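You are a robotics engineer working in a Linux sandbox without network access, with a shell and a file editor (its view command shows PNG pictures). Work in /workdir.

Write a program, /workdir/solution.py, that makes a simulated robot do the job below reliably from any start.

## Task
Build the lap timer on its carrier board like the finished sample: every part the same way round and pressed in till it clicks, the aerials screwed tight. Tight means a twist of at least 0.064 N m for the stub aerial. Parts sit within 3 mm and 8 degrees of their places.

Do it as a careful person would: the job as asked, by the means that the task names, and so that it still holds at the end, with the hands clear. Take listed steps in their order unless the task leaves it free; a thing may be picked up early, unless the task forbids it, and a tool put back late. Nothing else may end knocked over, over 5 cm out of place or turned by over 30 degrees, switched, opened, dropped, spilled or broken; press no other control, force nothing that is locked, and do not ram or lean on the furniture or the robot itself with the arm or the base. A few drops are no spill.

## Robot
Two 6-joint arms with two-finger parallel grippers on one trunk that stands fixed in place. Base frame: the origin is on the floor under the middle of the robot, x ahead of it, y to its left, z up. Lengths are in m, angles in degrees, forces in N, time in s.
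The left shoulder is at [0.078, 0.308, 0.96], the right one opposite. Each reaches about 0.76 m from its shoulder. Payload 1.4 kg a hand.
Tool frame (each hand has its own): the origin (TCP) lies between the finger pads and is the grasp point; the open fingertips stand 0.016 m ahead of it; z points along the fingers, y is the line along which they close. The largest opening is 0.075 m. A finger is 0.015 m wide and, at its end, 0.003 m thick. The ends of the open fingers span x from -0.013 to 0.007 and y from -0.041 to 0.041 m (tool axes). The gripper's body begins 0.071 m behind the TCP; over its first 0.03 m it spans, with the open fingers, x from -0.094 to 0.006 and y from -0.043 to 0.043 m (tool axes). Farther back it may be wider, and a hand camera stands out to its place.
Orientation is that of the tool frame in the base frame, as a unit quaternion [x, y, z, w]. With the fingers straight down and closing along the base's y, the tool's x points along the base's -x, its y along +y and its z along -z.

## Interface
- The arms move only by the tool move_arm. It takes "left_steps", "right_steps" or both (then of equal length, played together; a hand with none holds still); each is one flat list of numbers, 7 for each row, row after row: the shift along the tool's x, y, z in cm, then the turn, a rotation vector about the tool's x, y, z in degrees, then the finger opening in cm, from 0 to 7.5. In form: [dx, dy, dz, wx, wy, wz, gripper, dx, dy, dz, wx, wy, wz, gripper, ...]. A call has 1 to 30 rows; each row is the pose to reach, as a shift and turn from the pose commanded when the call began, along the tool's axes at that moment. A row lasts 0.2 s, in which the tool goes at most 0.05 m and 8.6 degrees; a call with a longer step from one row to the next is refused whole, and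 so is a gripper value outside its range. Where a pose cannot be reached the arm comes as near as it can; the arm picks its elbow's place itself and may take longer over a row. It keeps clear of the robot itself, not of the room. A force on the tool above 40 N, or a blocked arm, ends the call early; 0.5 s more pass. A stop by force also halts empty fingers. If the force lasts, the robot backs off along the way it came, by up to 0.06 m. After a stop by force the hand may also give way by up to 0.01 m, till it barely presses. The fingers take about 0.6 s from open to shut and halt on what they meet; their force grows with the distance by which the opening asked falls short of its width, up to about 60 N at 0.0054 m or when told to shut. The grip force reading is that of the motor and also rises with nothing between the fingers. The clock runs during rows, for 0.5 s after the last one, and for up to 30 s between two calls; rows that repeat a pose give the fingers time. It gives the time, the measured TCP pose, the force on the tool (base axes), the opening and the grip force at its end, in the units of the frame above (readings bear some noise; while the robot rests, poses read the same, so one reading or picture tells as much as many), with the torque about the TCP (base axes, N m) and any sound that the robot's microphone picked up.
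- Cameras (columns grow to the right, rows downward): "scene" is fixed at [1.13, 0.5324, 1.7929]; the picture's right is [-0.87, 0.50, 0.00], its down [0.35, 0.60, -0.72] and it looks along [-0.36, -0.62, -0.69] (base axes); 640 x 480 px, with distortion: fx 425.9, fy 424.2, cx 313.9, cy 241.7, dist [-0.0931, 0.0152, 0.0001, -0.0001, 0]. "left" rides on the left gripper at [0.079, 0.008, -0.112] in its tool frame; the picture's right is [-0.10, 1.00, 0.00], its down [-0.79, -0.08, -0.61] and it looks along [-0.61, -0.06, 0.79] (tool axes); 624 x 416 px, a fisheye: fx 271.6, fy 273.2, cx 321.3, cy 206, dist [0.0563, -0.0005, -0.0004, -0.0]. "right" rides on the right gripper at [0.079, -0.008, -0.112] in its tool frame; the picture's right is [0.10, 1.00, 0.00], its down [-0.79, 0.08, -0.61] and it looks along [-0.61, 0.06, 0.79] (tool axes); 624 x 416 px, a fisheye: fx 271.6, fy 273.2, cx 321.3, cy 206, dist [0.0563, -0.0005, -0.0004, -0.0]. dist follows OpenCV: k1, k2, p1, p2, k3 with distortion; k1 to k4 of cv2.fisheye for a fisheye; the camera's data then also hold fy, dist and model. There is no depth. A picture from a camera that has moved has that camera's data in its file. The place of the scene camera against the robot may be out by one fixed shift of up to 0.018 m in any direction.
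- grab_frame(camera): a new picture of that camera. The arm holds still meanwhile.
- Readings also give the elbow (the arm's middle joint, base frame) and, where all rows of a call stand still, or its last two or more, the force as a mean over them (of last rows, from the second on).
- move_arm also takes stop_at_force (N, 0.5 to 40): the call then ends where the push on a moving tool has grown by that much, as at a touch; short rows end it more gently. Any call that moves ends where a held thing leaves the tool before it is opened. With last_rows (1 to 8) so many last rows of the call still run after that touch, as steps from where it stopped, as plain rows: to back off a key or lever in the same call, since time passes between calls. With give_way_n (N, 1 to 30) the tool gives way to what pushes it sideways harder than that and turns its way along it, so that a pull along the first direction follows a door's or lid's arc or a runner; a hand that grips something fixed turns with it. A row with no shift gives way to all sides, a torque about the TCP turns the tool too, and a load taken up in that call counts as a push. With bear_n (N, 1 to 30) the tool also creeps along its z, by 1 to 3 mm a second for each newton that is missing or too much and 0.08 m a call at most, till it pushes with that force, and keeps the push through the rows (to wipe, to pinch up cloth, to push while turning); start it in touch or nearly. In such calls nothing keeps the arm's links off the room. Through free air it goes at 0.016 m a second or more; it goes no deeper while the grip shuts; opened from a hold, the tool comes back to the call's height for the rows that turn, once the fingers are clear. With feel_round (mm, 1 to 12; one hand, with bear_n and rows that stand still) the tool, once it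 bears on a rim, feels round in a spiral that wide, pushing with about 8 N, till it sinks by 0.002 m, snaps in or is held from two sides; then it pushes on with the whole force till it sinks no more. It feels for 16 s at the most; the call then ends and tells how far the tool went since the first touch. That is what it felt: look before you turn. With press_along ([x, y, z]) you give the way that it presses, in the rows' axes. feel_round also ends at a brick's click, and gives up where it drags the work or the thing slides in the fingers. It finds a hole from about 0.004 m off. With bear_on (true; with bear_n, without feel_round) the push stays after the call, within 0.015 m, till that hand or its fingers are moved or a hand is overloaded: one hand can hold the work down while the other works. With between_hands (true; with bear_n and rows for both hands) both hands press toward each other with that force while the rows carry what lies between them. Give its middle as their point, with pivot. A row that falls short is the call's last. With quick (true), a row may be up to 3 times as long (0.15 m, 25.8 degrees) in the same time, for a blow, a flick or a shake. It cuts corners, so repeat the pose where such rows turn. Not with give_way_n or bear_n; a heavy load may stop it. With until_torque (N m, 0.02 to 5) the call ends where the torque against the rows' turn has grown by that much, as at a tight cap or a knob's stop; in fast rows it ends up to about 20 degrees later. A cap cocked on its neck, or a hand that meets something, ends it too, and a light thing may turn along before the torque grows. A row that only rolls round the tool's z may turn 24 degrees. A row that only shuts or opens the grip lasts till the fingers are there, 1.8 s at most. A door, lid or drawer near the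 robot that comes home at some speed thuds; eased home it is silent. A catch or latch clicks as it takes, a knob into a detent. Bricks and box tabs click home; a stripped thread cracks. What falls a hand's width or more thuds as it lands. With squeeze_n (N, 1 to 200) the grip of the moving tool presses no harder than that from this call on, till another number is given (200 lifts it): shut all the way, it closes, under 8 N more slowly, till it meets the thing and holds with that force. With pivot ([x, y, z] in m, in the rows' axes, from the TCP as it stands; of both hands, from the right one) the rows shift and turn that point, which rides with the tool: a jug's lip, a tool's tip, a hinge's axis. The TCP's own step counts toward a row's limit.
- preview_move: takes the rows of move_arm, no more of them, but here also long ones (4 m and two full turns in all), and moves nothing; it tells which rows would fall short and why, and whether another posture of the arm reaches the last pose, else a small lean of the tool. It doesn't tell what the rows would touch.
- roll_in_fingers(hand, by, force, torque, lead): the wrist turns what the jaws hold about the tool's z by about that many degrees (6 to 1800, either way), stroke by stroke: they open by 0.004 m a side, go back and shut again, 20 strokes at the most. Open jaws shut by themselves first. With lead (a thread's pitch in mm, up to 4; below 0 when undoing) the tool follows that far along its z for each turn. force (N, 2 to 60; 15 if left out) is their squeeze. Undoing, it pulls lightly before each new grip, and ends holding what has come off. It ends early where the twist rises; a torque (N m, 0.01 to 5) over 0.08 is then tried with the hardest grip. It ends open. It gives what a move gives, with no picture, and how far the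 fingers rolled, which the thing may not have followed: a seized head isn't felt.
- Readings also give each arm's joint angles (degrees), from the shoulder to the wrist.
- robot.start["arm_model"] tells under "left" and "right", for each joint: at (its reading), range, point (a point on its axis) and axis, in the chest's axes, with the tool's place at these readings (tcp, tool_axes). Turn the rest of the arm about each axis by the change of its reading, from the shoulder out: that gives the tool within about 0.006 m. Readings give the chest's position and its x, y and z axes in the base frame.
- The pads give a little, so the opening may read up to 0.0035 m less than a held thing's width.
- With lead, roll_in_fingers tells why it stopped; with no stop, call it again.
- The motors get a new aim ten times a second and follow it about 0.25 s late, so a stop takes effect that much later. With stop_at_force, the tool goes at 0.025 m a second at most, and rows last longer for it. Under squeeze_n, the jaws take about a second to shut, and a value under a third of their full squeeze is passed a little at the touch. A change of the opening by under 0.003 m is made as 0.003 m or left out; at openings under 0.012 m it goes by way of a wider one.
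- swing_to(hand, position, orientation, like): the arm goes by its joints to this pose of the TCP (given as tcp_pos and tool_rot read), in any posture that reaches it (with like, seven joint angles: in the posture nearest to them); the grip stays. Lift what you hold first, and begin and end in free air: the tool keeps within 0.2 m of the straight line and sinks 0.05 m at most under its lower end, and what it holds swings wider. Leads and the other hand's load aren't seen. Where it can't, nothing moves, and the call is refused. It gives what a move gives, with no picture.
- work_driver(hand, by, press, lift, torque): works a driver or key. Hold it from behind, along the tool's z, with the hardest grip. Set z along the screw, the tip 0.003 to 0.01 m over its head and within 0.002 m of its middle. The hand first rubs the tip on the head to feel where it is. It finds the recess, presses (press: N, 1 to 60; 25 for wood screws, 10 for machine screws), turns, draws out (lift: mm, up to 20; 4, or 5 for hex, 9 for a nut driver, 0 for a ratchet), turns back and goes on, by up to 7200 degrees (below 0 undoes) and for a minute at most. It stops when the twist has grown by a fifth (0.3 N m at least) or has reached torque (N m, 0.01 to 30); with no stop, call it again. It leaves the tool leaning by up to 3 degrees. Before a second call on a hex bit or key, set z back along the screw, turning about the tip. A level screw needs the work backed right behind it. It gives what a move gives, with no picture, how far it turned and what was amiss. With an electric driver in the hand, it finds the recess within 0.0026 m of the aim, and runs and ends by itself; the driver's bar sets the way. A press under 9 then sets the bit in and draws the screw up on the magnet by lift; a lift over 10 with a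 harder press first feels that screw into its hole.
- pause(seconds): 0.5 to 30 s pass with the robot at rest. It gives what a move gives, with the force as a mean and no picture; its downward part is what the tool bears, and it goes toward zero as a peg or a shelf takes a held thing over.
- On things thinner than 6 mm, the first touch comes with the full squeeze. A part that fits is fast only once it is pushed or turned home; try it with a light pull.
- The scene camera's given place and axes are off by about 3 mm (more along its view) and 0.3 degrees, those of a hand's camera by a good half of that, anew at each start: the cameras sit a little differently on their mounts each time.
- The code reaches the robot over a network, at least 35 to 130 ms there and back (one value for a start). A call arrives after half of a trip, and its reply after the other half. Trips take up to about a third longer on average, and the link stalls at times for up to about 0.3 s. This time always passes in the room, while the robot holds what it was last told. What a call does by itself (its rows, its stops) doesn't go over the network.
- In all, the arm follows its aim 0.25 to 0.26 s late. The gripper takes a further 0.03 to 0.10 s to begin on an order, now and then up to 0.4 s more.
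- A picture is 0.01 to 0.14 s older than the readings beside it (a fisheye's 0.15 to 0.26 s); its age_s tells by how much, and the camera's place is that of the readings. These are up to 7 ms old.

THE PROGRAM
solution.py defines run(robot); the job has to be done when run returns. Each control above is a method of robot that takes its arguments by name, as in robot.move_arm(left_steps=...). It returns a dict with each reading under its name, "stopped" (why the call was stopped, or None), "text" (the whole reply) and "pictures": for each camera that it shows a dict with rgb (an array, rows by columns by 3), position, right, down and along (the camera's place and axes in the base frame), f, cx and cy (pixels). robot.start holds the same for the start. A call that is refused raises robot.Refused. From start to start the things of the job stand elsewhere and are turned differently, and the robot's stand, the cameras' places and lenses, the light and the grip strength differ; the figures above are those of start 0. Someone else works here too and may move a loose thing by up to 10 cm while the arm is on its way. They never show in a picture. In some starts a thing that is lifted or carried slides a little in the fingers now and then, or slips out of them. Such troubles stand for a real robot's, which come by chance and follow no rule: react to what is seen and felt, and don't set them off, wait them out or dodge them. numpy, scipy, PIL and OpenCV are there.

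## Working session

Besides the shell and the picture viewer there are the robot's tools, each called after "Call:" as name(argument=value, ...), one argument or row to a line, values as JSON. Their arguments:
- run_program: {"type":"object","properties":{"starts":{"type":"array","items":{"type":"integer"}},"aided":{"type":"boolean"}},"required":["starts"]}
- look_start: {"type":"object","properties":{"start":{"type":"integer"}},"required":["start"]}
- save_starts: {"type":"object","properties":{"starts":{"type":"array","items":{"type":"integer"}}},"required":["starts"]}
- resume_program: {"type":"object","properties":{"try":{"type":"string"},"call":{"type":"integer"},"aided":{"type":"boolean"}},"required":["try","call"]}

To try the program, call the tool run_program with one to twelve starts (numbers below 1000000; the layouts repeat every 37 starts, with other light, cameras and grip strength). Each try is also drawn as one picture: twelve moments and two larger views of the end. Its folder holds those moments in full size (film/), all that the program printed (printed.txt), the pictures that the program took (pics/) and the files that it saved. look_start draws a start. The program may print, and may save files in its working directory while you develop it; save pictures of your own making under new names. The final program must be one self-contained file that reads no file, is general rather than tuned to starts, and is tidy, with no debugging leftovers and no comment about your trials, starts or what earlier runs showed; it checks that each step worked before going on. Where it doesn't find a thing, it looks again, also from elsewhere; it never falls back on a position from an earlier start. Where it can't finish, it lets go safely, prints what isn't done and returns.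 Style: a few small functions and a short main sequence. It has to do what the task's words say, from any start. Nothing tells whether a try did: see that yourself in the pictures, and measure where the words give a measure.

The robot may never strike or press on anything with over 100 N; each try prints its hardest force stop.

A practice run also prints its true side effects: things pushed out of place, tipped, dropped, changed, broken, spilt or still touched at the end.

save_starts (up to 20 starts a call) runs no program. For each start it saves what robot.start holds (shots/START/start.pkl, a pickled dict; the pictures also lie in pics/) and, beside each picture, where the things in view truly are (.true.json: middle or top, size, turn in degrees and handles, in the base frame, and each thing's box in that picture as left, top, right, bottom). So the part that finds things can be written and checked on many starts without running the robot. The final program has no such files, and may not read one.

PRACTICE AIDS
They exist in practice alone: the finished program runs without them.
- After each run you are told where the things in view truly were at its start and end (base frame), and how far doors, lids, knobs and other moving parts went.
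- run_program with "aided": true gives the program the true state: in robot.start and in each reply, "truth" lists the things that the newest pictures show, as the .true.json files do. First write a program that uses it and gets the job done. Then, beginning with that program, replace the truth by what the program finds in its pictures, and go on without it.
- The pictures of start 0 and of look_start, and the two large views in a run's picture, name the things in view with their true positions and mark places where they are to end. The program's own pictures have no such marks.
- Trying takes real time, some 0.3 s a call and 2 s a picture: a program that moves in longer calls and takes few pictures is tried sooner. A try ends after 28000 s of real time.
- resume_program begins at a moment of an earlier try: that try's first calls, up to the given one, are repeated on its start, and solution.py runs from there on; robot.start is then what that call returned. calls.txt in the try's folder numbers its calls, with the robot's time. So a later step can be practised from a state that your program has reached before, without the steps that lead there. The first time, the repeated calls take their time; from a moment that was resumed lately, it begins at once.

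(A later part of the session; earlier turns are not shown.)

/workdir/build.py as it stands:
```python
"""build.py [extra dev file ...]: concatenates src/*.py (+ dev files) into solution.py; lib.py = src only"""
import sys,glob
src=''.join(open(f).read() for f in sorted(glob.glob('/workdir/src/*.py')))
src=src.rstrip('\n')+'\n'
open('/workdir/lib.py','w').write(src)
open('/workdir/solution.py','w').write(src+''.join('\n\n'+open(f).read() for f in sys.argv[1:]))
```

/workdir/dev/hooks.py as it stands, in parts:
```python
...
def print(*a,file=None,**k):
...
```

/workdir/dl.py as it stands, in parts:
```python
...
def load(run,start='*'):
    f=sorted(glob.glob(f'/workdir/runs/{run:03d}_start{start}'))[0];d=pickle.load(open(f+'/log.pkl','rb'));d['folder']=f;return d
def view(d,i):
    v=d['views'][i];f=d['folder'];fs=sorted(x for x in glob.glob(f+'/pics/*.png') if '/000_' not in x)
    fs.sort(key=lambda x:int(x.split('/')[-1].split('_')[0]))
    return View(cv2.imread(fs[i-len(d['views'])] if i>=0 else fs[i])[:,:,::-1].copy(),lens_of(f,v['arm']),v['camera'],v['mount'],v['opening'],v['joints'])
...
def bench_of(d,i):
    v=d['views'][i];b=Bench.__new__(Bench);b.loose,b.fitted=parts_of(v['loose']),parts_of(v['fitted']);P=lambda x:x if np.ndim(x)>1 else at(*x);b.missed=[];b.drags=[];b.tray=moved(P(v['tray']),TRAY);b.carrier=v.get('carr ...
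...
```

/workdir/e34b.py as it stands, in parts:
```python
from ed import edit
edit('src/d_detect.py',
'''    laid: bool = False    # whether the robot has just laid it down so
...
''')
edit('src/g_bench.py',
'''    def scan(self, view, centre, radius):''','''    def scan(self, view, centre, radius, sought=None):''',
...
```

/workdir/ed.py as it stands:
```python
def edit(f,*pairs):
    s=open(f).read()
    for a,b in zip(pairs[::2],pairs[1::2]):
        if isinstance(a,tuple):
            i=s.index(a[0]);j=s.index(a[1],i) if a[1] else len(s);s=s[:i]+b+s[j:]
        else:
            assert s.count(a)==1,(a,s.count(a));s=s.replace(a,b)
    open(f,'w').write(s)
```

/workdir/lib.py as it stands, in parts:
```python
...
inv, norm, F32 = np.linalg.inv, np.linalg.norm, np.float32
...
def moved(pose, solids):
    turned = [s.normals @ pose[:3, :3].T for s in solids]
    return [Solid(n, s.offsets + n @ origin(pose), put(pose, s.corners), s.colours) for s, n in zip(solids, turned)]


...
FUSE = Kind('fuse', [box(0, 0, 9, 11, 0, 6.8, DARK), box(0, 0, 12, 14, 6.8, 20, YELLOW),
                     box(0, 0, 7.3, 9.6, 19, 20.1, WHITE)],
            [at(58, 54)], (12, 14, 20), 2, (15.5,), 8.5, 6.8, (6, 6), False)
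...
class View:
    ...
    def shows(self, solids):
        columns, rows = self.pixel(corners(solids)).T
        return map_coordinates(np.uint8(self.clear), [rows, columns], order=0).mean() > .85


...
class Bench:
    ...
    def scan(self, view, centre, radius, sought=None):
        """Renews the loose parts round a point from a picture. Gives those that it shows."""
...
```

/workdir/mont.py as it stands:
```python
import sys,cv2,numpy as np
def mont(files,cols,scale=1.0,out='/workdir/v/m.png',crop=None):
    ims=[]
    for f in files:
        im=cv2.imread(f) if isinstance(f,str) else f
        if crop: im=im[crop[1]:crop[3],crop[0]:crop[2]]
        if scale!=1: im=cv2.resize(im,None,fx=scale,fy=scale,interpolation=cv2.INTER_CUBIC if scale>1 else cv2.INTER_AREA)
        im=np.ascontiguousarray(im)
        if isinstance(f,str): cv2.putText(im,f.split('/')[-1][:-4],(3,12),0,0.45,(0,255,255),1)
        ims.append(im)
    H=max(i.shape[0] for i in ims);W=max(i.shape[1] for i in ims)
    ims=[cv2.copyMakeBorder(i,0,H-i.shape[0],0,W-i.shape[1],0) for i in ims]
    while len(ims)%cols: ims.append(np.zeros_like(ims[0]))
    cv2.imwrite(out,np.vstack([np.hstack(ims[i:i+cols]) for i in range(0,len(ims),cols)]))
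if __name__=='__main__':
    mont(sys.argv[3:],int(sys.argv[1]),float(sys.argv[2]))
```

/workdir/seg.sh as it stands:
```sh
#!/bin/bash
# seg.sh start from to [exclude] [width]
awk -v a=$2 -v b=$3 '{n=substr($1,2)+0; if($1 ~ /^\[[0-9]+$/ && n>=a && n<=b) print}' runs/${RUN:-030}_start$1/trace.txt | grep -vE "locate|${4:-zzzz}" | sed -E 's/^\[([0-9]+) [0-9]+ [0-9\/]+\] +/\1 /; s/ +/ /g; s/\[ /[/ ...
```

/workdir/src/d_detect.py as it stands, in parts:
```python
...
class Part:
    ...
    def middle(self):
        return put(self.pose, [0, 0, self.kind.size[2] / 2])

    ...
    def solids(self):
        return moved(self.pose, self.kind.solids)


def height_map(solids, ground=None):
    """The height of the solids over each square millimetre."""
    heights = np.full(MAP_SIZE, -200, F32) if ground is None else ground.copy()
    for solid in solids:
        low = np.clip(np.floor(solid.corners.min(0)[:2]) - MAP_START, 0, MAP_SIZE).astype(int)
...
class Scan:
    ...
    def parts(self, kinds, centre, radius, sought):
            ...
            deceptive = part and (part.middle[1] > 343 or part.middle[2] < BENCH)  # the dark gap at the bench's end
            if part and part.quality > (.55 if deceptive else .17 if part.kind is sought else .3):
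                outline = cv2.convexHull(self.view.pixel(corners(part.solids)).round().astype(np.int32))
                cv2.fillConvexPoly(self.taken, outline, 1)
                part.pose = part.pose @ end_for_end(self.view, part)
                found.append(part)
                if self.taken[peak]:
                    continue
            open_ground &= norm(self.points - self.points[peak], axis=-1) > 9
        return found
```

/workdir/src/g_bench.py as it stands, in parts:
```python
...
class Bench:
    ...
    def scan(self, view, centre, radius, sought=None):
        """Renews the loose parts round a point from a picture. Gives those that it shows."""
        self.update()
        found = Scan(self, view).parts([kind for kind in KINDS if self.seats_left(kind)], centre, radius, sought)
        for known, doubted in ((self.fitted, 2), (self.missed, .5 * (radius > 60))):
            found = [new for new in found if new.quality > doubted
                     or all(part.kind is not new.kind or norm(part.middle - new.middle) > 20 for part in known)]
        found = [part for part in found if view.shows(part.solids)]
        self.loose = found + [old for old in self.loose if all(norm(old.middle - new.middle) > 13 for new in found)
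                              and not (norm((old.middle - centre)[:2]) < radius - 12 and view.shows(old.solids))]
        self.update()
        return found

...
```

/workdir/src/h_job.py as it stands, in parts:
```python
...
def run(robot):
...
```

```bash
cd /workdir; export OMP_NUM_THREADS=1 OPENBLAS_NUM_THREADS=1; cat > z11.py <<'E'
from dl import *
import cProfile,pstats
d=load(33,653);i=28;v=view(d,i);B=bench_of(d,i);v.information=d['views'][i]['information']
cProfile.run('F=B.scan(v,np.array([10,-85,0.]),125,FUSE)','p.out');print([(p.kind.name,p.middle,p.quality) for p in F])
pstats.Stats('p.out').sort_stats('cumtime').print_stats(18)
E
timeout 200 python z11.py | cut -c1-150 | grep -v "^$"
```

```text
[('stub aerial', array([  -7.31, -134.44,   -4.78]), 0.7448922514815919), ('video receiver', array([-112.48,  -43.59,   -3.74]), 0.6856983026566323), 
Sat Dec 26 02:40:47 2026    p.out
         7393090 function calls in 68.430 seconds
   Ordered by: cumulative time
   List reduced from 307 to 18 due to restriction <18>
   ncalls  tottime  percall  cumtime  percall filename:lineno(function)
        1    0.000    0.000   68.435   68.435 {built-in method builtins.exec}
        1    0.000    0.000   68.434   68.434 <string>:1(<module>)
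        1    0.005    0.005   68.434   68.434 /workdir/lib.py:1516(scan)
        1    0.149    0.149   67.341   67.341 /workdir/lib.py:861(parts)
       30    0.017    0.001   66.818    2.227 /workdir/lib.py:841(best_part)
      230    0.008    0.000   42.660    0.185 /workdir/lib.py:1584(refine)
      230    0.046    0.000   42.313    0.184 /workdir/lib.py:1569(locate)
      230    0.098    0.000   29.562    0.129 /workdir/lib.py:474(align)
     1610    1.332    0.001   28.425    0.018 /workdir/lib.py:450(edge_equations)
     2015    2.552    0.001   20.889    0.010 /workdir/lib.py:786(match)
     2133    3.477    0.002   15.854    0.007 /workdir/lib.py:353(__init__)
     2015    7.472    0.004   14.601    0.007 /workdir/lib.py:704(outlines)
      522    0.501    0.001   12.630    0.024 /workdir/lib.py:534(likeness)
      331    0.119    0.000   12.266    0.037 /workdir/lib.py:825(polish)
     8071    0.022    0.000   11.761    0.001 {built-in method builtins.sorted}
     1320    0.008    0.000   11.740    0.009 /workdir/lib.py:844(<genexpr>)
     1650    0.045    0.000   11.732    0.007 /workdir/lib.py:812(guesses)
     1610    1.266    0.001    9.654    0.006 /workdir/lib.py:383(paint)
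```

```bash
cd /workdir; export OMP_NUM_THREADS=1 OPENBLAS_NUM_THREADS=1; python - <<'E'
from ed import edit
edit('src/d_detect.py',"self.points[peak], axis=-1) > 9","self.points[peak], axis=-1) > 13")
E
python build.py; cat > z11.py <<'E'
from dl import *
import time
d=load(33,653)
for i,c in ((28,[10,-85,0.]),(30,[10,-200,0.])):
    v=view(d,i);B=bench_of(d,i);v.information=d['views'][i]['information'];t=time.process_time()
    F=B.scan(v,np.array(c),125,FUSE);print(time.process_time()-t,[(p.kind.name,p.middle.round(),round(p.quality,2)) for p in F])
E
timeout 200 python z11.py
```

```text
23.142674611 [('stub aerial', array([  -7., -134.,   -5.]), 0.74), ('video receiver', array([-112.,  -44.,   -4.]), 0.69), ('fuse', array([  73., -161.,   -6.]), 0.22), ('menu knob', array([   4., -123.,   -4.]), 0.55)]
2.119241668000001 [('stub aerial', array([  -7., -136.,   -5.]), 0.75), ('fuse', array([  73., -164.,   -6.]), 0.2)]
```

```bash
cd /workdir; export OMP_NUM_THREADS=1 OPENBLAS_NUM_THREADS=1; python - <<'E'
from ed import edit
edit('src/g_bench.py',
('''        for known, doubted in ((self.fitted, 2)''','''        self.loose = found + [old'''),
'''        least = (0, .5, .7) if radius > 60 else (0, 0, 0)  # a wide look's quality, by how often it has misled here
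        found = [new for new in found if view.shows(new.solids) and not new.count_in(self.fitted)
                 and new.quality > least[min(new.count_in(self.missed), 2)]]
''')
edit('src/d_detect.py',
'''        return moved(self.pose, self.kind.solids)

''','''        return moved(self.pose, self.kind.solids)

    def count_in(self, parts):
        """How many of these parts are of the same kind and in the same place."""
        return sum(part.kind is self.kind and norm(part.middle - self.middle) < 20 for part in parts)

''')
E
python build.py; sed -n '/def scan/,/return found/p' src/g_bench.py; RUN=033 ./seg.sh 649 815 860 "lower|FREE|SITS" 200 | sed -E 's/raw \[[^]]*\] //' | head -30;  RUN=033 ./seg.sh 645 42 68 "FREE|SITS" 200 | head -30; RUN=033 ./seg.sh 645 1192 1300 "lower|FREE" 200 | sed -E 's/raw \[[^]]*\] //' | head -50
```

```text
    def scan(self, view, centre, radius, sought=None):
        """Renews the loose parts round a point from a picture. Gives those that it shows."""
        self.update()
        found = Scan(self, view).parts([kind for kind in KINDS if self.seats_left(kind)], centre, radius, sought)
        least = (0, .5, .7) if radius > 60 else (0, 0, 0)  # a wide look's quality, by how often it has misled here
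        found = [new for new in found if view.shows(new.solids) and not new.count_in(self.fitted)
                 and new.quality > least[min(new.count_in(self.missed), 2)]]
        self.loose = found + [old for old in self.loose if all(norm(old.middle - new.middle) > 13 for new in found)
                              and not (norm((old.middle - centre)[:2]) < radius - 12 and view.shows(old.solids))]
        self.update()
        return found
816 scan v168 [10. -85. 0.] ['video rec', 'logger', 'green key']
819 scan v169 [-110. 375. 0.] ['cell', 'stub aeri', 'stub aeri', 'red key c']
821 scan v170 [-115.2 358. 4. ] ['cell [-131.8 293.6 6.7] yaw -143 tilt 90 q1.01', 'stub aerial [-85.8 354.9 -0.7] yaw 7 tilt 64 q0.39']
821 take stub aerial [-85.8 354.9 -0.7] yaw 7 tilt 64 q0.39 left p11 y6 l-1 cost 13.6
826 ABANDON w0.0 [-77.5 349.3 8.6]
829 TROUBLE the hand does not hold the stub aerial squarely 
831 scan v172 [-88.8 351.2 -9. ] ['cell [-132.3 294.7 6.9] yaw -143 tilt 90 q1.12', 'red key cap [-52.4 312.9 3.8] yaw 13 tilt 0 q0.75']
833 scan v173 [-88.8 351.2 -9. ] ['cell', 'red key c']
833 TROUBLE the stub aerial is not where it was 
833 SEARCH stub aerial 8
836 scan v174 [37.4 -103.8 0. ] []
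839 scan v175 [101. 171. 0.] ['stub aerial [104.1 166.6 -4.6] yaw -72 tilt 91 q0.43', 'green key cap [81.6 181.3 -5.7] yaw -7 tilt 0 q0.40']
841 scan v176 [104.1 166.6 -4.6] ['stub aerial [102.9 173.8 -5.5] yaw -74 tilt 89 q0.32', 'green key cap [60.4 190.9 4.2] yaw -2 tilt 0 q0.36']
841 take stub aerial [102.9 173.8 -5.5] yaw -74 tilt 89 q0.32 left p-5 y107 l-32 cost 89.6
847 ABANDON w0.0 [108. 147.7 18. ]
850 TROUBLE the hand does not hold the stub aerial squarely 
852 scan v178 [103. 171.2 2.9] []
854 scan v179 [103. 171.2 2.9] ['green key']
854 TROUBLE the stub aerial is not where it was 
854 SEARCH stub aerial 10
856 scan v180 [39.7 342.4 0. ] []
859 scan v181 [-108. -77.5 0. ] ['menu knob [-108. -78.5 -3.7] yaw 10 tilt 1 q0.65']
42 scan v18 [-110. 30. 0.] ['cell', 'video rec', 'logger', 'stub aeri']
42 scan v18 [-90. 160. 0.] ['cell', 'menu knob', 'stub aeri', 'red key c', 'stub aeri', 'stub aeri']
42 scan v18 [-80. 280. 0.] ['menu knob', 'red key c', 'green key', 'stub aeri', 'stub aeri']
42 scan v18 [10. 230. 0.] ['red key c', 'cell', 'green key', 'stub aeri', 'stub aeri']
42 INSTALL fuse [58. 54. 0.]
45 scan v19 [-1.9 -192.8 -5.6] ['processor [-62.3 -163. 1.5] yaw -69 tilt 2 q0.54', 'video receiver [31.5 -147.6 -4.8] yaw -127 tilt 0 q0.86', 'fuse [-1. -195.1 -5.7] yaw 126 tilt 90 q0.30']
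45 DRAG fuse [-1. -195.1 -5.7] yaw 126 tilt 90 q0.30 right p32 y20 l-0 [6.8 18.8 0. ]
47 lower 12 0 [-1. -2.1 -2.3] lag [-2. 1.7 0.4 2.8 -1.7 -1.8]
49 lower 26 0 [-2.8 -0.9 -2.2] lag [-2.6 1.4 4. 5.7 -4.2 -1.2]
50 lower 26 0 [-2.4 -0.1 -2.2] lag [-1.3 1.3 7.7 6.7 -2.7 -2.4]
54 TROUBLE the fuse lay badly and was dragged aside 
56 scan v21 [4.7 -174.1 -5.8] ['processor [-62. -161.5 1.3] yaw -74 tilt 3 q0.39', 'video receiver [32.6 -144.6 -4.3] yaw -126 tilt 0 q0.84', 'fuse [-0.7 -185.7 -5. ] yaw 137 tilt 90 q0.77']
56 DRAG fuse [-0.7 -185.7 -5. ] yaw 137 tilt 90 q0.77 right p32 y0 l-0 [13.7 -37.6 0. ]
58 lower 12 0 [-0. -0.6 -1.5] lag [-0.7 4. -5.5 4.8 -0.2 1.3]
60 lower 26 0 [0.5 -1.4 -1.8] lag [-2.2 6.2 -5.9 3.6 -0.8 -1.2]
64 TROUBLE the fuse lay badly and was dragged aside 
66 scan v23 [11.8 -223.5 -5.7] []
68 scan v24 [11.8 -223.5 -5.7] ['processor', 'video rec', 'video rec']
68 TROUBLE the fuse is not where it was 
68 SEARCH fuse 3
1192 INSTALL power module [-10. -93. 0.]
1195 scan v237 [-164.6 -361.5 -3.6] ['power module [-166.5 -363.6 -1.9] yaw -170 tilt 89 q0.77']
1195 take power module [-166.5 -363.6 -1.9] yaw -170 tilt 89 q0.77 right p54 y10 l-0 cost 17.7
1200 ABANDON w0.0 [-175.7 -367.2 4.5]
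1203 TROUBLE the hand does not hold the power module squarely 
1205 scan v239 [-164.8 -362.7 -2.1] ['power module [-148.5 -369.3 -1.4] yaw -120 tilt 91 q0.47']
1205 take power module [-148.5 -369.3 -1.4] yaw -120 tilt 91 q0.47 right p1 y60 l2 cost 31.3
1214 taken w22.6 slip [-1. 0.2 -2.1 0.1 0.6 -0.4]
1214 goal stage (([-104. , -277. , 4.4]), 'p0 y90 l0', 'slack 27')
1222 scan v242 [-104. -285. 4.4] ['power module [-103. -288.7 3.7] yaw -92 tilt 88 q0.84']
1222 take power module [-103. -288.7 3.7] yaw -92 tilt 88 q0.84 right p-33 y-92 l-6 cost 17.3
1231 taken w22.6 slip [0.4 -0.3 1.6 -0.3 -0.9 0.2]
1231 goal stage (([-104. , -285. , -5.6]), 'p55 y-30 l0', 'slack 42')
1239 scan v245 [-104. -285. 2.4] ['power module [-103.2 -291.9 2.5] yaw 60 tilt 0 q0.75']
1239 take power module [-103.2 -291.9 2.5] yaw 60 tilt 0 q0.75 right p40 y60 l0 cost 4.6
1249 taken w18.7 slip [1.8 -0. -0.7 0. 0.5 0.1]
1249 goal SEAT ('p40 y-0 l0', 'slack 11')
1252 AT [-2. 2.7 11.3 -4.1 -8.1 0. ] slip [1.9 -0.1 -0.5 0. 0.9 0. ] m0.57 
1255 ON [-6.6 2.2 5.1 -4.3 7.8 -0.3] slip [-0.4 -1.7 0.1 0. -15.1 0.7] m0.79 want z8.5
1259 HOOKED [-1. 1.] [0. 0.] [-5.5 -0. 1.5 -0.9 1.2 0.4] lean 9 elbow 78
1260 AT [-6.1 1.3 3.7 -0.9 0.9 0.4] slip [0. -1.5 0.1 -0. -15. 0.8] m0.59 
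1260 SITS False [6.2 3.7 1.3]
1265 AT [-1.9 -3.9 14.9 4. 7. -0.1] slip [0.4 -1.8 0.5 -0. -14.2 0.9] m0.78 
1268 ON [1. -3.6 4. 4.1 7.5 -0.4] slip [0.5 -1.6 0.4 -0.1 -13.9 0.8] m0.77 want z8.7
1272 HOOKED [1. -1.] [1.8 0.1] [0.2 0.3 4.8 0.3 0.4 0.1] lean 9 elbow 76
1273 PUSH 21 False [1.7 0.2 7.1 0.5 -1.1 -0.4]
1274 PUSH 28 False [3. -0.2 1.2 0.9 -0.8 0.1]
1275 AT [2. 1.2 0.1 0.9 -0.9 0.4] slip [-0.2 -1.6 -0.3 -0.1 -13.6 0.9] m0.54 
1275 SITS True [2.3 0.1 1.3]
1278 FASTEN right p40 y-0 l0 [-8.7 0. 17.5] 0 slack 11
1283 <move_arm> {'stopped': 'stopped in row 12 (right hand): the arm was blocked (hand on something outside)'}
1285 PUSH 30 False [3.6 0.6 2.2 0.8 -1.1 -0.4]
1290 SITS False [4.4 5.7 1.1]
1290 REVIEW False
1292 scan v256 [-8. -97. 13.7] ['power module [-0.2 -93.9 9.2] yaw 2 tilt 4 q0.75']
1292 DRAG power module [-0.2 -93.9 9.2] yaw 2 tilt 4 q0.75 right p40 y40 l0 [-32.5 56.3 0. ]
1300 TROUBLE the power module lay badly and was dragged aside 
```

```bash
cd /workdir; cat ev_34.log | tail -40; echo; tail -15 ev_new.log; ps aux | grep python | head
```

```text
fuse 34 [0.3  0.47 0.68]; buzzer 31 [0.46 0.66 0.75]; stub aer 142 [0.49 0.69 0.86]; video re 121 [0.3  0.56 0.74]; power mo 20 [0.45 0.58 0.78]; display 19 [0.57 0.82 0.9 ]; processo 33 [0.4  0.5  0.72]; logger 30 [0.41 0.51 0.78]; cell 55 [0.45 0.79 0.94]; menu kno 0 ; green ke 0 ; red key  3 [0.99 1.   1.05]; 19

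real	9m30.035s
user	17m54.802s
sys	0m2.281s
agent    21565  0.0  0.0   4320  2652 ?        S    02:42   0:00 grep python
```

```bash
cd /workdir; wc -l src/*.py; cat dev/full.py; cat build.py; ls
```

```text
   134 src/a_geometry.py
   159 src/b_models.py
   291 src/c_vision.py
   310 src/d_detect.py
   346 src/e_arm.py
   212 src/f_plan.py
   142 src/g_bench.py
   500 src/h_job.py
  2094 total
PATIENCE=3500
"""build.py [extra dev file ...]: concatenates src/*.py (+ dev files) into solution.py; lib.py = src only"""
import sys,glob
src=''.join(open(f).read() for f in sorted(glob.glob('/workdir/src/*.py')))
src=src.rstrip('\n')+'\n'
open('/workdir/lib.py','w').write(src)
open('/workdir/solution.py','w').write(src+''.join('\n\n'+open(f).read() for f in sys.argv[1:]))
__pycache__
a1.py
a10.py
a11.py
a12.py
a13.py
a14.py
a15.py
a16.py
a17.py
a18.py
a19.py
a2.py
a20.py
a21.py
a22.py
a23.py
a24.py
a25.py
a26.py
a27.py
a3.py
a4.py
a5.py
a6.py
a7.py
a8.py
a9.py
b1.py
b2.py
b3.py
b4.py
ba.py
bmodel.py
boards.json
build.py
buz.pkl
c1.py
cams.pkl
common_dev.py
core.py
dev
dl.py
dv.py
e1.py
e34a.py
e34b.py
e34c.py
e34d.py
ed.py
ev.pkl
ev.py
ev2.pkl
ev2.py
ev_34.log
ev_base.log
ev_base.pkl
ev_new.log
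ev_new.pkl
f1.out
f3.out
fake.py
fits.pkl
free029.log
k1.py
k2.py
k3.py
k4.py
l1.py
l2.py
lag.npy
lib.py
mont.py
old
p.out
p.py
p1.py
p2.py
p3.py
pics
pl.py
pm0.py
pv.py
r1.py
runs
seg.sh
sh.py
shots
sm.py
sm.sh
solution.py
src
st.py
st2.py
st3.py
st4.py
start0
survey.pkl
t1.py
t2.py
t3.py
t4.py
t5.py
tr.sh
trace.txt
tru.py
v
vis.py
z1.py
z10.py
z11.py
z2.py
z3.py
z4.py
z5.py
z6.py
z7.py
z7a.log
z7b.log
z8.py
z9.py
```

```bash
cd /workdir; cp -r src old/src_034; cat src/h_job.py
```

```text
# ---------------------------------------------------------------- taking parts and fitting them

SQUEEZE = 60
TOUCH, BEAR, DRAG = 2.5, 6, 4.2  # N: to rest a part on its socket, to keep it down, to slide it
SHORT = 2.5  # how far short of its socket a part is set down before it is slid there
DITHER = (0, 1, -1, 0)  # try by try: what the camera judges least well is varied
BEYOND = (.8, 2.3, 3.8, -.7)  # try by try: how far beyond its stud a hollow part is aimed
THREAD, TIGHT = 1460, .09  # the turn that runs an aerial down to its stop, and the twist in N m that proves it tight


class Hold:
    """A part on its way in a hand."""

    def __init__(self, bench, arm, part, grasp):
        self.bench, self.arm, self.part, self.grasp = bench, arm, part, grasp
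        self.kind, self.planned, self.home = part.kind, grasp.pose, part.pose
        self.drift = np.eye(4)  # from the pictures' frame to that of the arm's readings

    def reach(self):
        """Brings the open fingers round the part, by a last look from just over it."""
        arm, part, grasp = self.arm, self.part, self.grasp
        self.bench.rig.use(arm)
        arm.opening = grasp.width + PLAY
        arm.hover(at(z=26) @ part.pose @ grasp.pose)
        view = self.bench.look(arm)
        if self.bench.refine(view, part, 10) < .4:
            if not self.bench.failures_at(part):
                raise Trouble('the %s does not lie as it did' % self.kind.name)
            part.pose = self.home  # it was found here twice, and just shows badly from this side
        self.planned = grasp.pose = turn('z', -gap(self.home, part.pose)[5] * self.kind.round) @ grasp.pose
        hand = arm.pose @ inv(view.tool) @ part.pose @ grasp.pose
        miss = arm.lower(hand, 26)
        if 2 < np.abs(miss).max() < 5:
            miss = arm.lower(hand, 26)
        if np.abs(miss).max() > 5:
            raise Trouble('the hand did not get down to the %s' % self.kind.name)
        grasp.pose = grasp.pose @ at(*-(miss @ hand[:3, :3]) * [1, 0, 1])

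    def take(self):
        self.reach()
        self.arm.grip(0, squeeze_n=SQUEEZE)
        self.check_grip()
        if not self.comes_free():
            raise Trouble('the %s does not come up' % self.kind.name)
        self.bench.loose.remove(self.part)
        self.arm.load, self.bench.rig.heard = put(inv(self.grasp.pose), corners(self.kind.solids)), ''
        self.arm.lift(22)
        self.sight(depth_trust=.5, just_taken=True)

    def drag(self, way):
        """Drags the part along a level way with the shut fingertips on its top."""
        self.reach()
        hand, tip = self.arm.pose, put(self.arm.pose, [0, 0, FINGER[0, 0]])
        force = DRAG * (way / norm(way) / 3 - UP)
        commands = [self.arm.pushing(at(*shift) @ hand, tip + shift, force) for shift in np.linspace(0 * way, way, 5)]
        self.arm.sweep([*commands, self.arm.solve(at(*way) @ hand)], [3] + [5] * 4 + [3])
        self.part.pose = at(*way) @ self.part.pose

    def check_grip(self):
        if not -3.6 < self.arm.width - self.grasp.width < 1.5:
            raise Trouble('the hand does not hold the %s squarely' % self.kind.name)

    def comes_free(self):
        """Eases off and pulls lightly. Tells whether the hand rose."""
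        self.arm.play(self.arm.joints, 10, rest=0)
        start = self.arm.pose
        self.arm.go(at(z=13) @ start, stride=6, rest=0)
        return self.arm.pose[2, 3] - start[2, 3] > 4

    def find(self, view):
        """Fits the part in the fingers to a picture; more freely if it seems to have slid."""
        expected, pads = view.tool @ inv(self.grasp.pose), self.grasp.pose @ at(z=12)
        self.part.pose = expected
        match, seen = self.bench.locate(view, self.part, expected, spread(2, .7, 2, 1, 3, 1, pose=pads), 6)
        hard_to_see = self.kind is KNOB or self.kind is START_CAP and view.information is not None  # mirror; green on green
        for tilt in (0, 12, -12) if match < .56 and not hard_to_see else ():
            self.part.pose = guess = expected @ pads @ turn('y', tilt) @ inv(pads)
            other = self.bench.locate(view, self.part, guess, spread(5, .7, 5, 1, 8, 1, pose=pads), 18)
            match, seen = other if other[0] > max(match + .18, .6) else (match, seen)
        return match, seen

    def too_low(self, pose, seen, resting):
        """By how much the part must be higher than in this pose: it is resting at a known height, or over its seat."""
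        rise = 0
        if resting is not None and abs(resting - seen)[2, 3] < 4.6:
            rise = np.clip(resting[2, 3], seen[2, 3] - 1.3, seen[2, 3] + 1.8) - pose[2, 3]
            rise *= abs(rise) < 4
        for seat in origin(self.bench.carrier @ np.array(self.kind.seats)) - origin(pose):
            if norm(seat[:2]) < 7 and seat[2] > 1:
                rise = min(max(rise, seat[2]), 4)
        return rise

    def sight(self, resting=None, depth_trust=.15, just_taken=False):
        """Measures the part in the fingers. Gives how the arm's readings stand against the picture.

        A picture tells little of the part's distance; its height over the carrier tells more.
        """
        arm, part = self.arm, self.part
        self.check_grip()
        part.pose = arm.pose @ inv(self.grasp.pose)
        view = self.bench.look(arm, [part])
        expected, (match, seen) = view.tool @ inv(self.grasp.pose), self.find(view)
        if match < .25:
            raise Trouble('the %s has shifted in the fingers' % self.kind.name)
        spin = turn('z', gap(expected, seen)[5] * (self.kind is BUZZER))
        axes = facing(view.camera, put(expected, [0, 0, self.kind.size[2] / 2]))
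        change = gap(axes, seen @ inv(spin) @ inv(expected) @ axes)
        change *= np.where(abs(change) > 5, 1, [1, 1, depth_trust, .5, .5, .5])
        change[2:] *= np.clip((match - .3) / .3, 0, 1)
        if view.information is not None:
            rise = self.too_low(axes @ step(change) @ inv(axes) @ expected, seen, resting)
            change[2] += rise * axes[2, 2] / (axes[2, 2] ** 2 + .06)
        part.pose = axes @ step(change) @ inv(axes) @ expected
        if just_taken:
            turned = spin @ (end_for_end(view, part) if match > .35 else np.eye(4))
            part.pose, self.planned = part.pose @ turned, inv(turned) @ self.planned
        self.grasp.pose = inv(part.pose) @ view.tool
        return arm.pose @ inv(view.tool)

    def rough_grasp(self):
        """The grasp to plan with: the planned one unless the part lies quite otherwise in the fingers."""
        return self.planned if norm(gap(self.planned, self.grasp.pose) / [4, 4, 4, 8, 8, 8]) < 1 else self.grasp.pose

    def hand(self, pose):
        return self.drift @ pose @ self.grasp.pose

    def let_go(self):
        self.arm.grip(self.arm.opening or min(self.arm.width + PLAY, 75))
        self.arm.load = np.zeros((0, 3))
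        self.arm.lift(20, 10)
        self.arm.rise()

    def set_down(self, planner):
        """Lays the part on the best free spot, or else back where it was."""
        pose = planner.best_stage(self.arm, self.rough_grasp(), self.grasp.width)
        if pose is None:
            self.grasp.pose, pose = self.planned, planner.best_stage(self.arm, self.planned, self.grasp.width)
        self.drift, self.part.pose = np.eye(4), self.home if pose is None else pose
        self.arm.hover(at(z=9) @ self.hand(self.part.pose))
        self.arm.lower(at(z=-5) @ self.hand(self.part.pose), 16, True)
        self.let_go()
        self.bench.loose.append(self.part)

    def abandon(self, planner):
        """Frees the hand after a mishap, and notes where to look for the part."""
        arm, part = self.arm, self.part
        if part not in self.bench.loose:
            for _ in range(3):
                with suppress(Trouble):
                    if arm.width > 3 and self.comes_free():
                        return self.set_down(planner)
            tips = put(arm.pose, [0, 0, 12])
            part.pose = at(*tips[:2], max(height_at(self.bench.ground, tips), BENCH)) @ rests(self.kind)[0]
            self.bench.loose.append(part)
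        self.let_go()


class Fitting:
    """A held part's way into its seat. The soft arm is steered by the forces that it is to put on the part's foot."""

    def __init__(self, hold, seat, terrain):
        self.hold, self.arm, self.kind, self.seat, self.terrain = hold, hold.arm, hold.kind, seat, terrain
        self.hollow, self.twist = min(self.kind.lean) < 0, 0
        points = corners(moved(seat, self.kind.solids))
        foot = points[points[:, 2] < points[:, 2].min() + .2]
        self.centre = (foot.min(0) + foot.max(0)) / 2
        self.foot = (foot - self.centre) * (.3 if self.hollow else 1)
        self.across = facing(seat @ hold.grasp.pose @ self.arm.mount(self.arm.errors), self.centre)[:3, 0]
        self.away = np.cross(UP, self.across)

    def pose(self, shift=0, lean=np.zeros(3), twist=0.0):
        """The part at the socket's mouth, leant along a level vector so that its lowest edge is at the rim."""
        attitude = step(np.r_[0, 0, 0, np.cross(UP, lean)]) @ turn('z', twist + self.twist)
        place = self.centre + shift + UP * (self.kind.rim - put(attitude, self.foot)[:, 2].min())
        return self.hold.bench.carrier @ at(*place) @ attitude @ at(*-self.centre) @ self.seat

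    def pushing(self, pose, force):
        return self.arm.pushing(self.hold.hand(pose), put(self.hold.drift @ pose @ inv(self.seat), self.centre), force)

    def offset(self, pose):
        """How far a pose of the part is beside its seat, over it and tilted."""
        change = gap(self.hold.bench.carrier @ at(*self.centre), pose @ inv(self.seat) @ at(*self.centre))
        return np.array([norm(change[:2]), change[2], norm(change[3:5])])

    def sits(self, pose):
        """Tells whether the part is in its socket or on its stud, if only just."""
        beside, over, tilt = self.offset(pose)
        return beside < 3.3 and -2.5 < over < self.kind.rim * .7 and tilt < 6

    def clicked(self):
        return 'snap' in self.arm.rig.heard or 'click' in self.arm.rig.heard

    def hindrance(self, poses):
        """What speaks against the hand's poses with the part in these."""
        hands = np.array(poses) @ self.hold.grasp.pose
        return self.terrain.cost(hands, self.hold.grasp.width).clip(0, 80) + (6 - self.arm.slack(hands)).clip(0) ** 2

    def ways_in(self):
        """The pairs of level ways along which the part can be slid into its socket, each with a lean; the best first."""
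        signs = [np.c_[[a, b]] for a in (1, -1) for b in (1, -1)]
        pairs = [sign * self.away for sign in signs[::3]] if self.hollow else [sign * np.eye(3)[:2] for sign in signs]
        pairs, choices = [ways * np.c_[np.not_equal(self.kind.lean, 0)] for ways in pairs], []
        for ways in pairs:
            leans = np.outer([1, .65, .35], self.kind.lean @ ways)
            costs = self.hindrance([self.pose(-SHORT * ways.sum(0), lean) for lean in leans]) + [0, 6, 14]
            choices.append((costs.min(), ways, leans[costs.argmin()]))
        choices.sort(key=lambda choice: choice[0])
        return [choice[1:] for choice in choices if choice[0] < choices[0][0] + 8]

    def hover(self, pose):
        """Brings the part over a pose and measures it there; again, more from the front, if it is caught on something."""
        for shy in (6 * (self.kind is RECEIVER), 6):  # an aerial stands close behind each receiver
            self.arm.hover(at(-shy, 0, 5) @ self.hold.hand(pose))
            self.hold.drift = self.hold.sight()
            if self.offset(self.hold.part.pose)[1] < self.kind.rim + 20:
                return
        raise Trouble('the %s does not get down to its seat' % self.kind.name)

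    def gauge(self, ways, lean):
        """Takes the part's measure over the socket and, resting on the rim, beside it."""
        hold, aside = self.hold, self.across * np.copysign(SHORT, self.across @ ways.sum(0))
        self.hover(self.pose(aside, lean))
        if self.hindrance([self.pose(-UP * self.kind.rim / 2)])[0] >= 80:
            raise Trouble('the %s cannot go in as it is held' % self.kind.name)
        if self.kind is not CELL:
            beside = self.pose(aside, lean)
            self.arm.lower(hold.hand(beside), 8, True)
            self.arm.play(self.pushing(beside, -TOUCH * UP), 4)
            hold.sight(beside)
            self.arm.play(self.arm.joints, 10, rest=0)
            self.arm.go(at(z=6) @ self.arm.pose, stride=6, rest=0)

    def hook(self, ways, lean, aim):
        """Sets the dipped edge into the socket, slides it to one wall and along that to the next, and rights the part."""
        short, along_wall = ways * (1 if self.hollow else SHORT), ways[1] + ways[0] / 3
        moves = [(self.pose(aim - short.sum(0), lean), 0), (self.pose(aim - short[1], lean), ways[0]),
                 (self.pose(aim, lean), along_wall / norm(along_wall))]
        wiggle = 4 if self.kind is BUZZER else 1.5
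        moves += [(self.pose(aim, lean * share, twist * wiggle), ways.sum(0) * share / 4)
                  for share, twist in ((.7, 0), (.35, 0), (0, 1), (0, -1), (0, 0))]
        self.arm.lower(self.hold.hand(moves[0][0]), 8, True)
        self.arm.sweep([self.pushing(pose, DRAG * way - BEAR * UP) for pose, way in moves], (6, 6, 6, 3, 2, 2, 3, 2))

    def enter(self, attempt):
        """Brings the part into the mouth of its socket, each time in another way."""
        choices, self.twist = self.ways_in(), 4 * DITHER[attempt] * (self.kind is BUZZER)
        ways, lean = choices[attempt % len(choices)]
        self.gauge(ways, lean)
        onward = np.sign(ways.sum(0) @ self.away)
        aim = BEYOND[attempt] + onward * (self.kind is AERIAL) if self.hollow else 1.8 * DITHER[attempt] * onward
        self.hook(ways, lean, self.away * aim)

    def press(self, force, rocking):
        """Presses ever harder, rocking the part by so many degrees, and eases off. Tells whether it has clicked."""
        home, count = -UP * self.kind.rim, 20 if rocking else 9
        leans = turn('z', np.arange(count) * 36)[:, :3, 0] * rocking
        forces = np.linspace(BEAR + 2 * rocking, force, count)
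        commands = [self.pushing(self.pose(home, lean), -push * UP) for lean, push in zip(leans, forces)]
        self.arm.sweep([*commands, self.pushing(self.pose(home), 0 * UP)], [2] + [1] * (count - 1) + [6])
        return self.clicked()

    def plug(self):
        """Presses the part in. Tells whether it clicked; if not, it is left in its socket to be pushed home."""
        hold = self.hold
        for attempt in range(len(DITHER)):
            self.enter(attempt)
            beside, over, _ = self.offset(inv(hold.drift) @ self.arm.pose @ inv(hold.grasp.pose))
            may_rock = self.kind is not KNOB or over < 4  # on top of its shaft it would turn in the fingers
            if beside < 5 and over < self.kind.rim + 1.5 and (self.press(21, 0) or may_rock and self.press(28, 3)):
                return True
            hold.sight(depth_trust=.6)
            stands_alone = self.kind.symmetry > 1 and self.sits(hold.part.pose)  # a module may be in one socket only
            if stands_alone or not hold.comes_free():
                return self.clicked()
        raise Trouble('the %s did not go into its socket' % self.kind.name)

    def start_thread(self):
        """Sets the aerial on its stud and gives it a first turn."""
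        hold = self.hold
        for attempt in range(len(DITHER)):
            self.enter(attempt)
            hold.drift = hold.sight()
            if self.sits(hold.part.pose):
                costs = self.hindrance([self.pose(-UP * 3, twist=-angle) for angle in range(30, 140, 5)])
                self.stroke(25 + 5 * np.argmax(np.r_[costs, np.inf] > 14), 4, squeeze_n=22)
                return False
            hold.comes_free()
        raise Trouble('the aerial did not go onto its stud')

    def stroke(self, angle, force, **options):
        """Turns the aerial clockwise while bearing on it, and eases off. Leads the carrier back if it has crept."""
        arm, start, shares = self.arm, self.arm.pose, np.linspace(0, 1, 13)
        stud = put(self.hold.drift @ self.hold.bench.carrier, self.centre)
        homeward = np.clip((self.centre - stud) * [.3, .3, 0], -2, 2)
        hands = at(*np.outer(homeward, shares)) @ at(*stud) @ turn('z', -angle * shares) @ at(*-stud) @ start
        arm.follow(np.array([arm.pushing(hand, stud, -force * UP) for hand in hands]), rest=0, **options)
        if not arm.stopped:
            arm.play(arm.solve(hands[-1]), 30, rest=0)
        self.hold.part.turned -= gap(np.eye(4), arm.pose @ inv(start))[5]


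class Fastening(Fitting):
    """The work on a part that sits on its seat and is not yet fast."""

    def sight_carrier(self):
        view = self.hold.bench.look(self.arm)
        if view.information is not None:
            self.hold.drift = self.arm.pose @ inv(view.tool)
        return view.information is not None

    def hand(self, twist=0):
        return self.hold.hand(self.pose(-UP * self.kind.rim / 2, twist=twist))

    def approach(self, opening):
        arm = self.arm
        arm.rig.use(arm)
        arm.opening, arm.rig.heard = opening, ''
        arm.hover(at(z=26) @ self.hand())
        if not self.sight_carrier():
            raise Trouble('the carrier does not show from over the %s' % self.kind.name)
        arm.lower(self.hand(), 26, True)

    def push_home(self):
        """Presses on the part's top with the shut fingertips. Tells whether it clicked."""
        hand = fingertips(frame((self.seat @ self.hold.grasp.pose)[:3, :3], (0, 0, 0)))
        self.hold.grasp.pose = inv(self.seat) @ at(*self.centre[:2], corners(self.hold.part.solids)[:, 2].max()) @ hand
        self.approach(0)
        return self.press(30, 0)

    def screw(self, angle):
        """Screws the aerial on, stroke by stroke. Tells whether it stood the twist that makes it tight."""
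        arm, part, opening = self.arm, self.hold.part, self.hold.grasp.width + PLAY + 3
        self.approach(opening)
        for _ in range(int(max(THREAD - part.turned, 0) + 720) // angle):
            before, down = part.turned, part.turned > THREAD
            arm.grip(0, squeeze_n=40 if down else 22, rest=0)
            self.hold.check_grip()
            self.sight_carrier()
            self.stroke(angle, 1 if down else 4, **dict(swing=4, until_torque=TIGHT) if down else {})
            if arm.stopped and not (down and 'torque' in arm.stopped):
                return False
            if arm.stopped and part.turned - before < 25:  # later in a stroke the joints' friction may stop it
                return True
            arm.grip(opening, rest=0)
            arm.follow(arm.solve(np.array([self.hand(twist) for twist in np.linspace(-angle, 0, 13)])), rest=0)
        return False

    def review(self):
        """Looks whether the part still sits on its seat. If not, or if pushing has proved useless, it counts as loose."""
        bench, part = self.hold.bench, self.hold.part
        part.pushes += 1
        view = bench.look_at(self.arm, put(bench.carrier, part.middle), 170, 3)
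        seen = Part(self.kind, self.pose(-UP * self.kind.rim / 2))
        if part.turned < 300 and view.information is not None and view.shows(seen.solids):
            bench.fitted.remove(part)
            match, pose = bench.locate(view, seen, seen.pose, spread(1.5, 1.5, 3, 5, 5, 5), 8)
            if match > .4 and self.sits(pose) and part.pushes < 3:
                bench.fitted.append(part)
            else:
                bench.loose.append(Part(self.kind, pose))
            bench.update()


# ---------------------------------------------------------------- the job

# Parts at the back come first, while the hand still has room there.
ORDER = [(FUSE, 0), (BUZZER, 0), *[(kind, row) for kind in (AERIAL, RECEIVER) for row in (1, 2, 0, 3)],
         *[(kind, 0) for kind in (POWER, DISPLAY, PROCESSOR, LOGGER, CELL)], (CELL, 1), (START_CAP, 0), (STOP_CAP, 0), (KNOB, 0)]
PATIENCE = 6500  # seconds after which nothing new is begun
ADRIFT = 42  # how far the carrier may slide before the work on it is given up


def choose(bench, kind, seat):
    """The loose part of this kind that is easiest to bring to the seat, and the arm to look at it with."""
    def cost(part, _, grasp, __):
        may_roll_off = kind is CELL and part.middle[1] > 290  # the tray's edge
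        return min(grasp.cost, 200) - 8 * min(part.quality, .6) - 20 * may_roll_off

    plans = [(part, *Planner(bench, kind, seat, [part]).first_step(part)) for part in bench.loose_of(kind)]
    part, arm, grasp, _ = min(plans, key=lambda plan: cost(*plan))
    return part, arm if grasp.cost < np.inf else bench.rig.arm_near(part.middle)


def in_the_way(bench, part, seat, cost):
    """A loose part that has to be cleared away before this one can go to the seat, if any."""
    for other in bench.loose:
        from_part, from_seat = (norm((other.middle - point)[:2]) for point in (part.middle, origin(seat)))
        if other is not part and (from_seat < 25 or cost > BLOCKED and min(from_part, from_seat) < 80):
            if from_seat < 25 or Planner(bench, part.kind, seat, [part, other]).first_step(part)[1].cost < cost - 15:
                return other


def drag_clear(bench, planner, part, cost):
    """Drags a part aside if that makes it much easier to take than it is at this cost. Tells whether it did."""
    awkward = AWKWARD * (1 + bench.drags.count(part.kind) / 2)
    cost = cost + 10 * max(bench.failures_at(part) - 1, 0) ** 2
    way, onward = planner.best_way(part) if cost > awkward else (None, 0)
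    if onward + awkward >= cost:
        return False
    arm, grasp = planner.best_drag(part, way)
    hold = Hold(bench, arm, part, grasp)
    bench.drags.append(part.kind)
    try:
        hold.drag(way)
    finally:
        hold.let_go()
    return True


def carry(bench, planner, part, seat, may_drag):
    """Takes a part and fits it or lays it down on its way. Tells whether it is fast on its seat now."""
    arm, grasp, fits = planner.first_step(part)
    if (may_drag or grasp.cost == np.inf) and drag_clear(bench, planner, part, grasp.cost):
        raise Trouble('the %s lay badly and was dragged aside' % part.kind.name)
    hold, hand = Hold(bench, arm, part, grasp), part.pose @ grasp.pose
    try:
        hold.take()
        twin = planner.best_seat(arm, hold.rough_grasp(), grasp.width) if fits else None
        if twin is None:
            hold.set_down(planner)
            part.laid = True
            return False
        fitting, hand = Fitting(hold, seat @ twin, planner.at_seat), seat @ twin @ grasp.pose
        fast = fitting.start_thread() if part.kind is AERIAL else fitting.plug()
    except Exception:
        bench.failures.append(hand)
        hold.abandon(planner)
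        raise
    bench.fitted.append(Part(part.kind, seat @ twin, fast, part.turned))
    bench.update()
    hold.let_go()
    bench.fitted[-1].quality = fast = fast or part.kind is not AERIAL and fitting.clicked()
    return fast


def fasten(bench, part):
    """Screws on or pushes home a part that sits on its seat. Tells whether it is fast now."""
    planner = Planner(bench, part.kind, bench.carrier @ part.pose, [])
    arm, grasp, angle = planner.best_swing()
    work, hand = Fastening(Hold(bench, arm, part, grasp), part.pose, planner.at_seat), planner.seat @ grasp.pose
    try:
        part.quality = work.screw(max(angle, 15)) if part.kind is AERIAL else work.push_home()
    finally:
        work.hold.let_go()
        if not part.quality:
            bench.failures.append(hand)
            work.review()
    return part.quality


def advance(bench, kind, seat, angle):
    """Makes one move toward filling a seat. Tells whether a part is fast on it now."""
    for part in bench.fitted:
        if np.allclose(origin(part.pose), origin(seat)):
            return part.quality or fasten(bench, part)
    if not bench.loose_of(kind):
        bench.search(kind, angle)
    part = bench.spot(*choose(bench, kind, bench.carrier @ seat), angle)
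    planner = Planner(bench, kind, bench.carrier @ seat, [part])
    arm, grasp, _ = planner.first_step(part)
    other = in_the_way(bench, part, planner.seat, grasp.cost)
    if other:
        part, reserved = bench.spot(other, bench.rig.arm_near(other.middle), angle), grow(height_map(part.solids), 70) > -100
        planner = Planner(bench, part.kind, None, [part], reserved)
    return carry(bench, planner, part, seat, angle % 3 != 2 and not bench.on_carrier(part))


def install(bench, kind, seat, angle):
    """Fills a seat, looking from another side after each mishap. Tells whether that worked."""
    for _ in range(14):
        if bench.rig.time > PATIENCE or norm(origin(bench.carrier)) > ADRIFT:
            break
        try:
            if advance(bench, kind, seat, angle):
                return True
        except Missing as trouble:
            print(trouble)
            break
        except Exception as trouble:
            print(trouble)
            angle += 1
    return False


def run(robot):
    bench, todo = Bench(Rig(robot)), list(ORDER)
    try:
        for arm in bench.rig.arms:
            bench.rig.calibrate(arm)
            bench.survey(arm)
        for angle in range(3):
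            bench.missed.clear()
            for kind, row in list(todo):
                if (kind is not LOGGER or (PROCESSOR, 0) not in todo) and install(bench, kind, kind.seats[row], angle):
                    todo.remove((kind, row))
        for arm in bench.rig.arms:
            arm.park()
    except Trouble as trouble:
        print(trouble)
    print('Not done: ' + ', '.join(kind.name for kind, _ in todo) if todo else 'The lap timer is built.')
```

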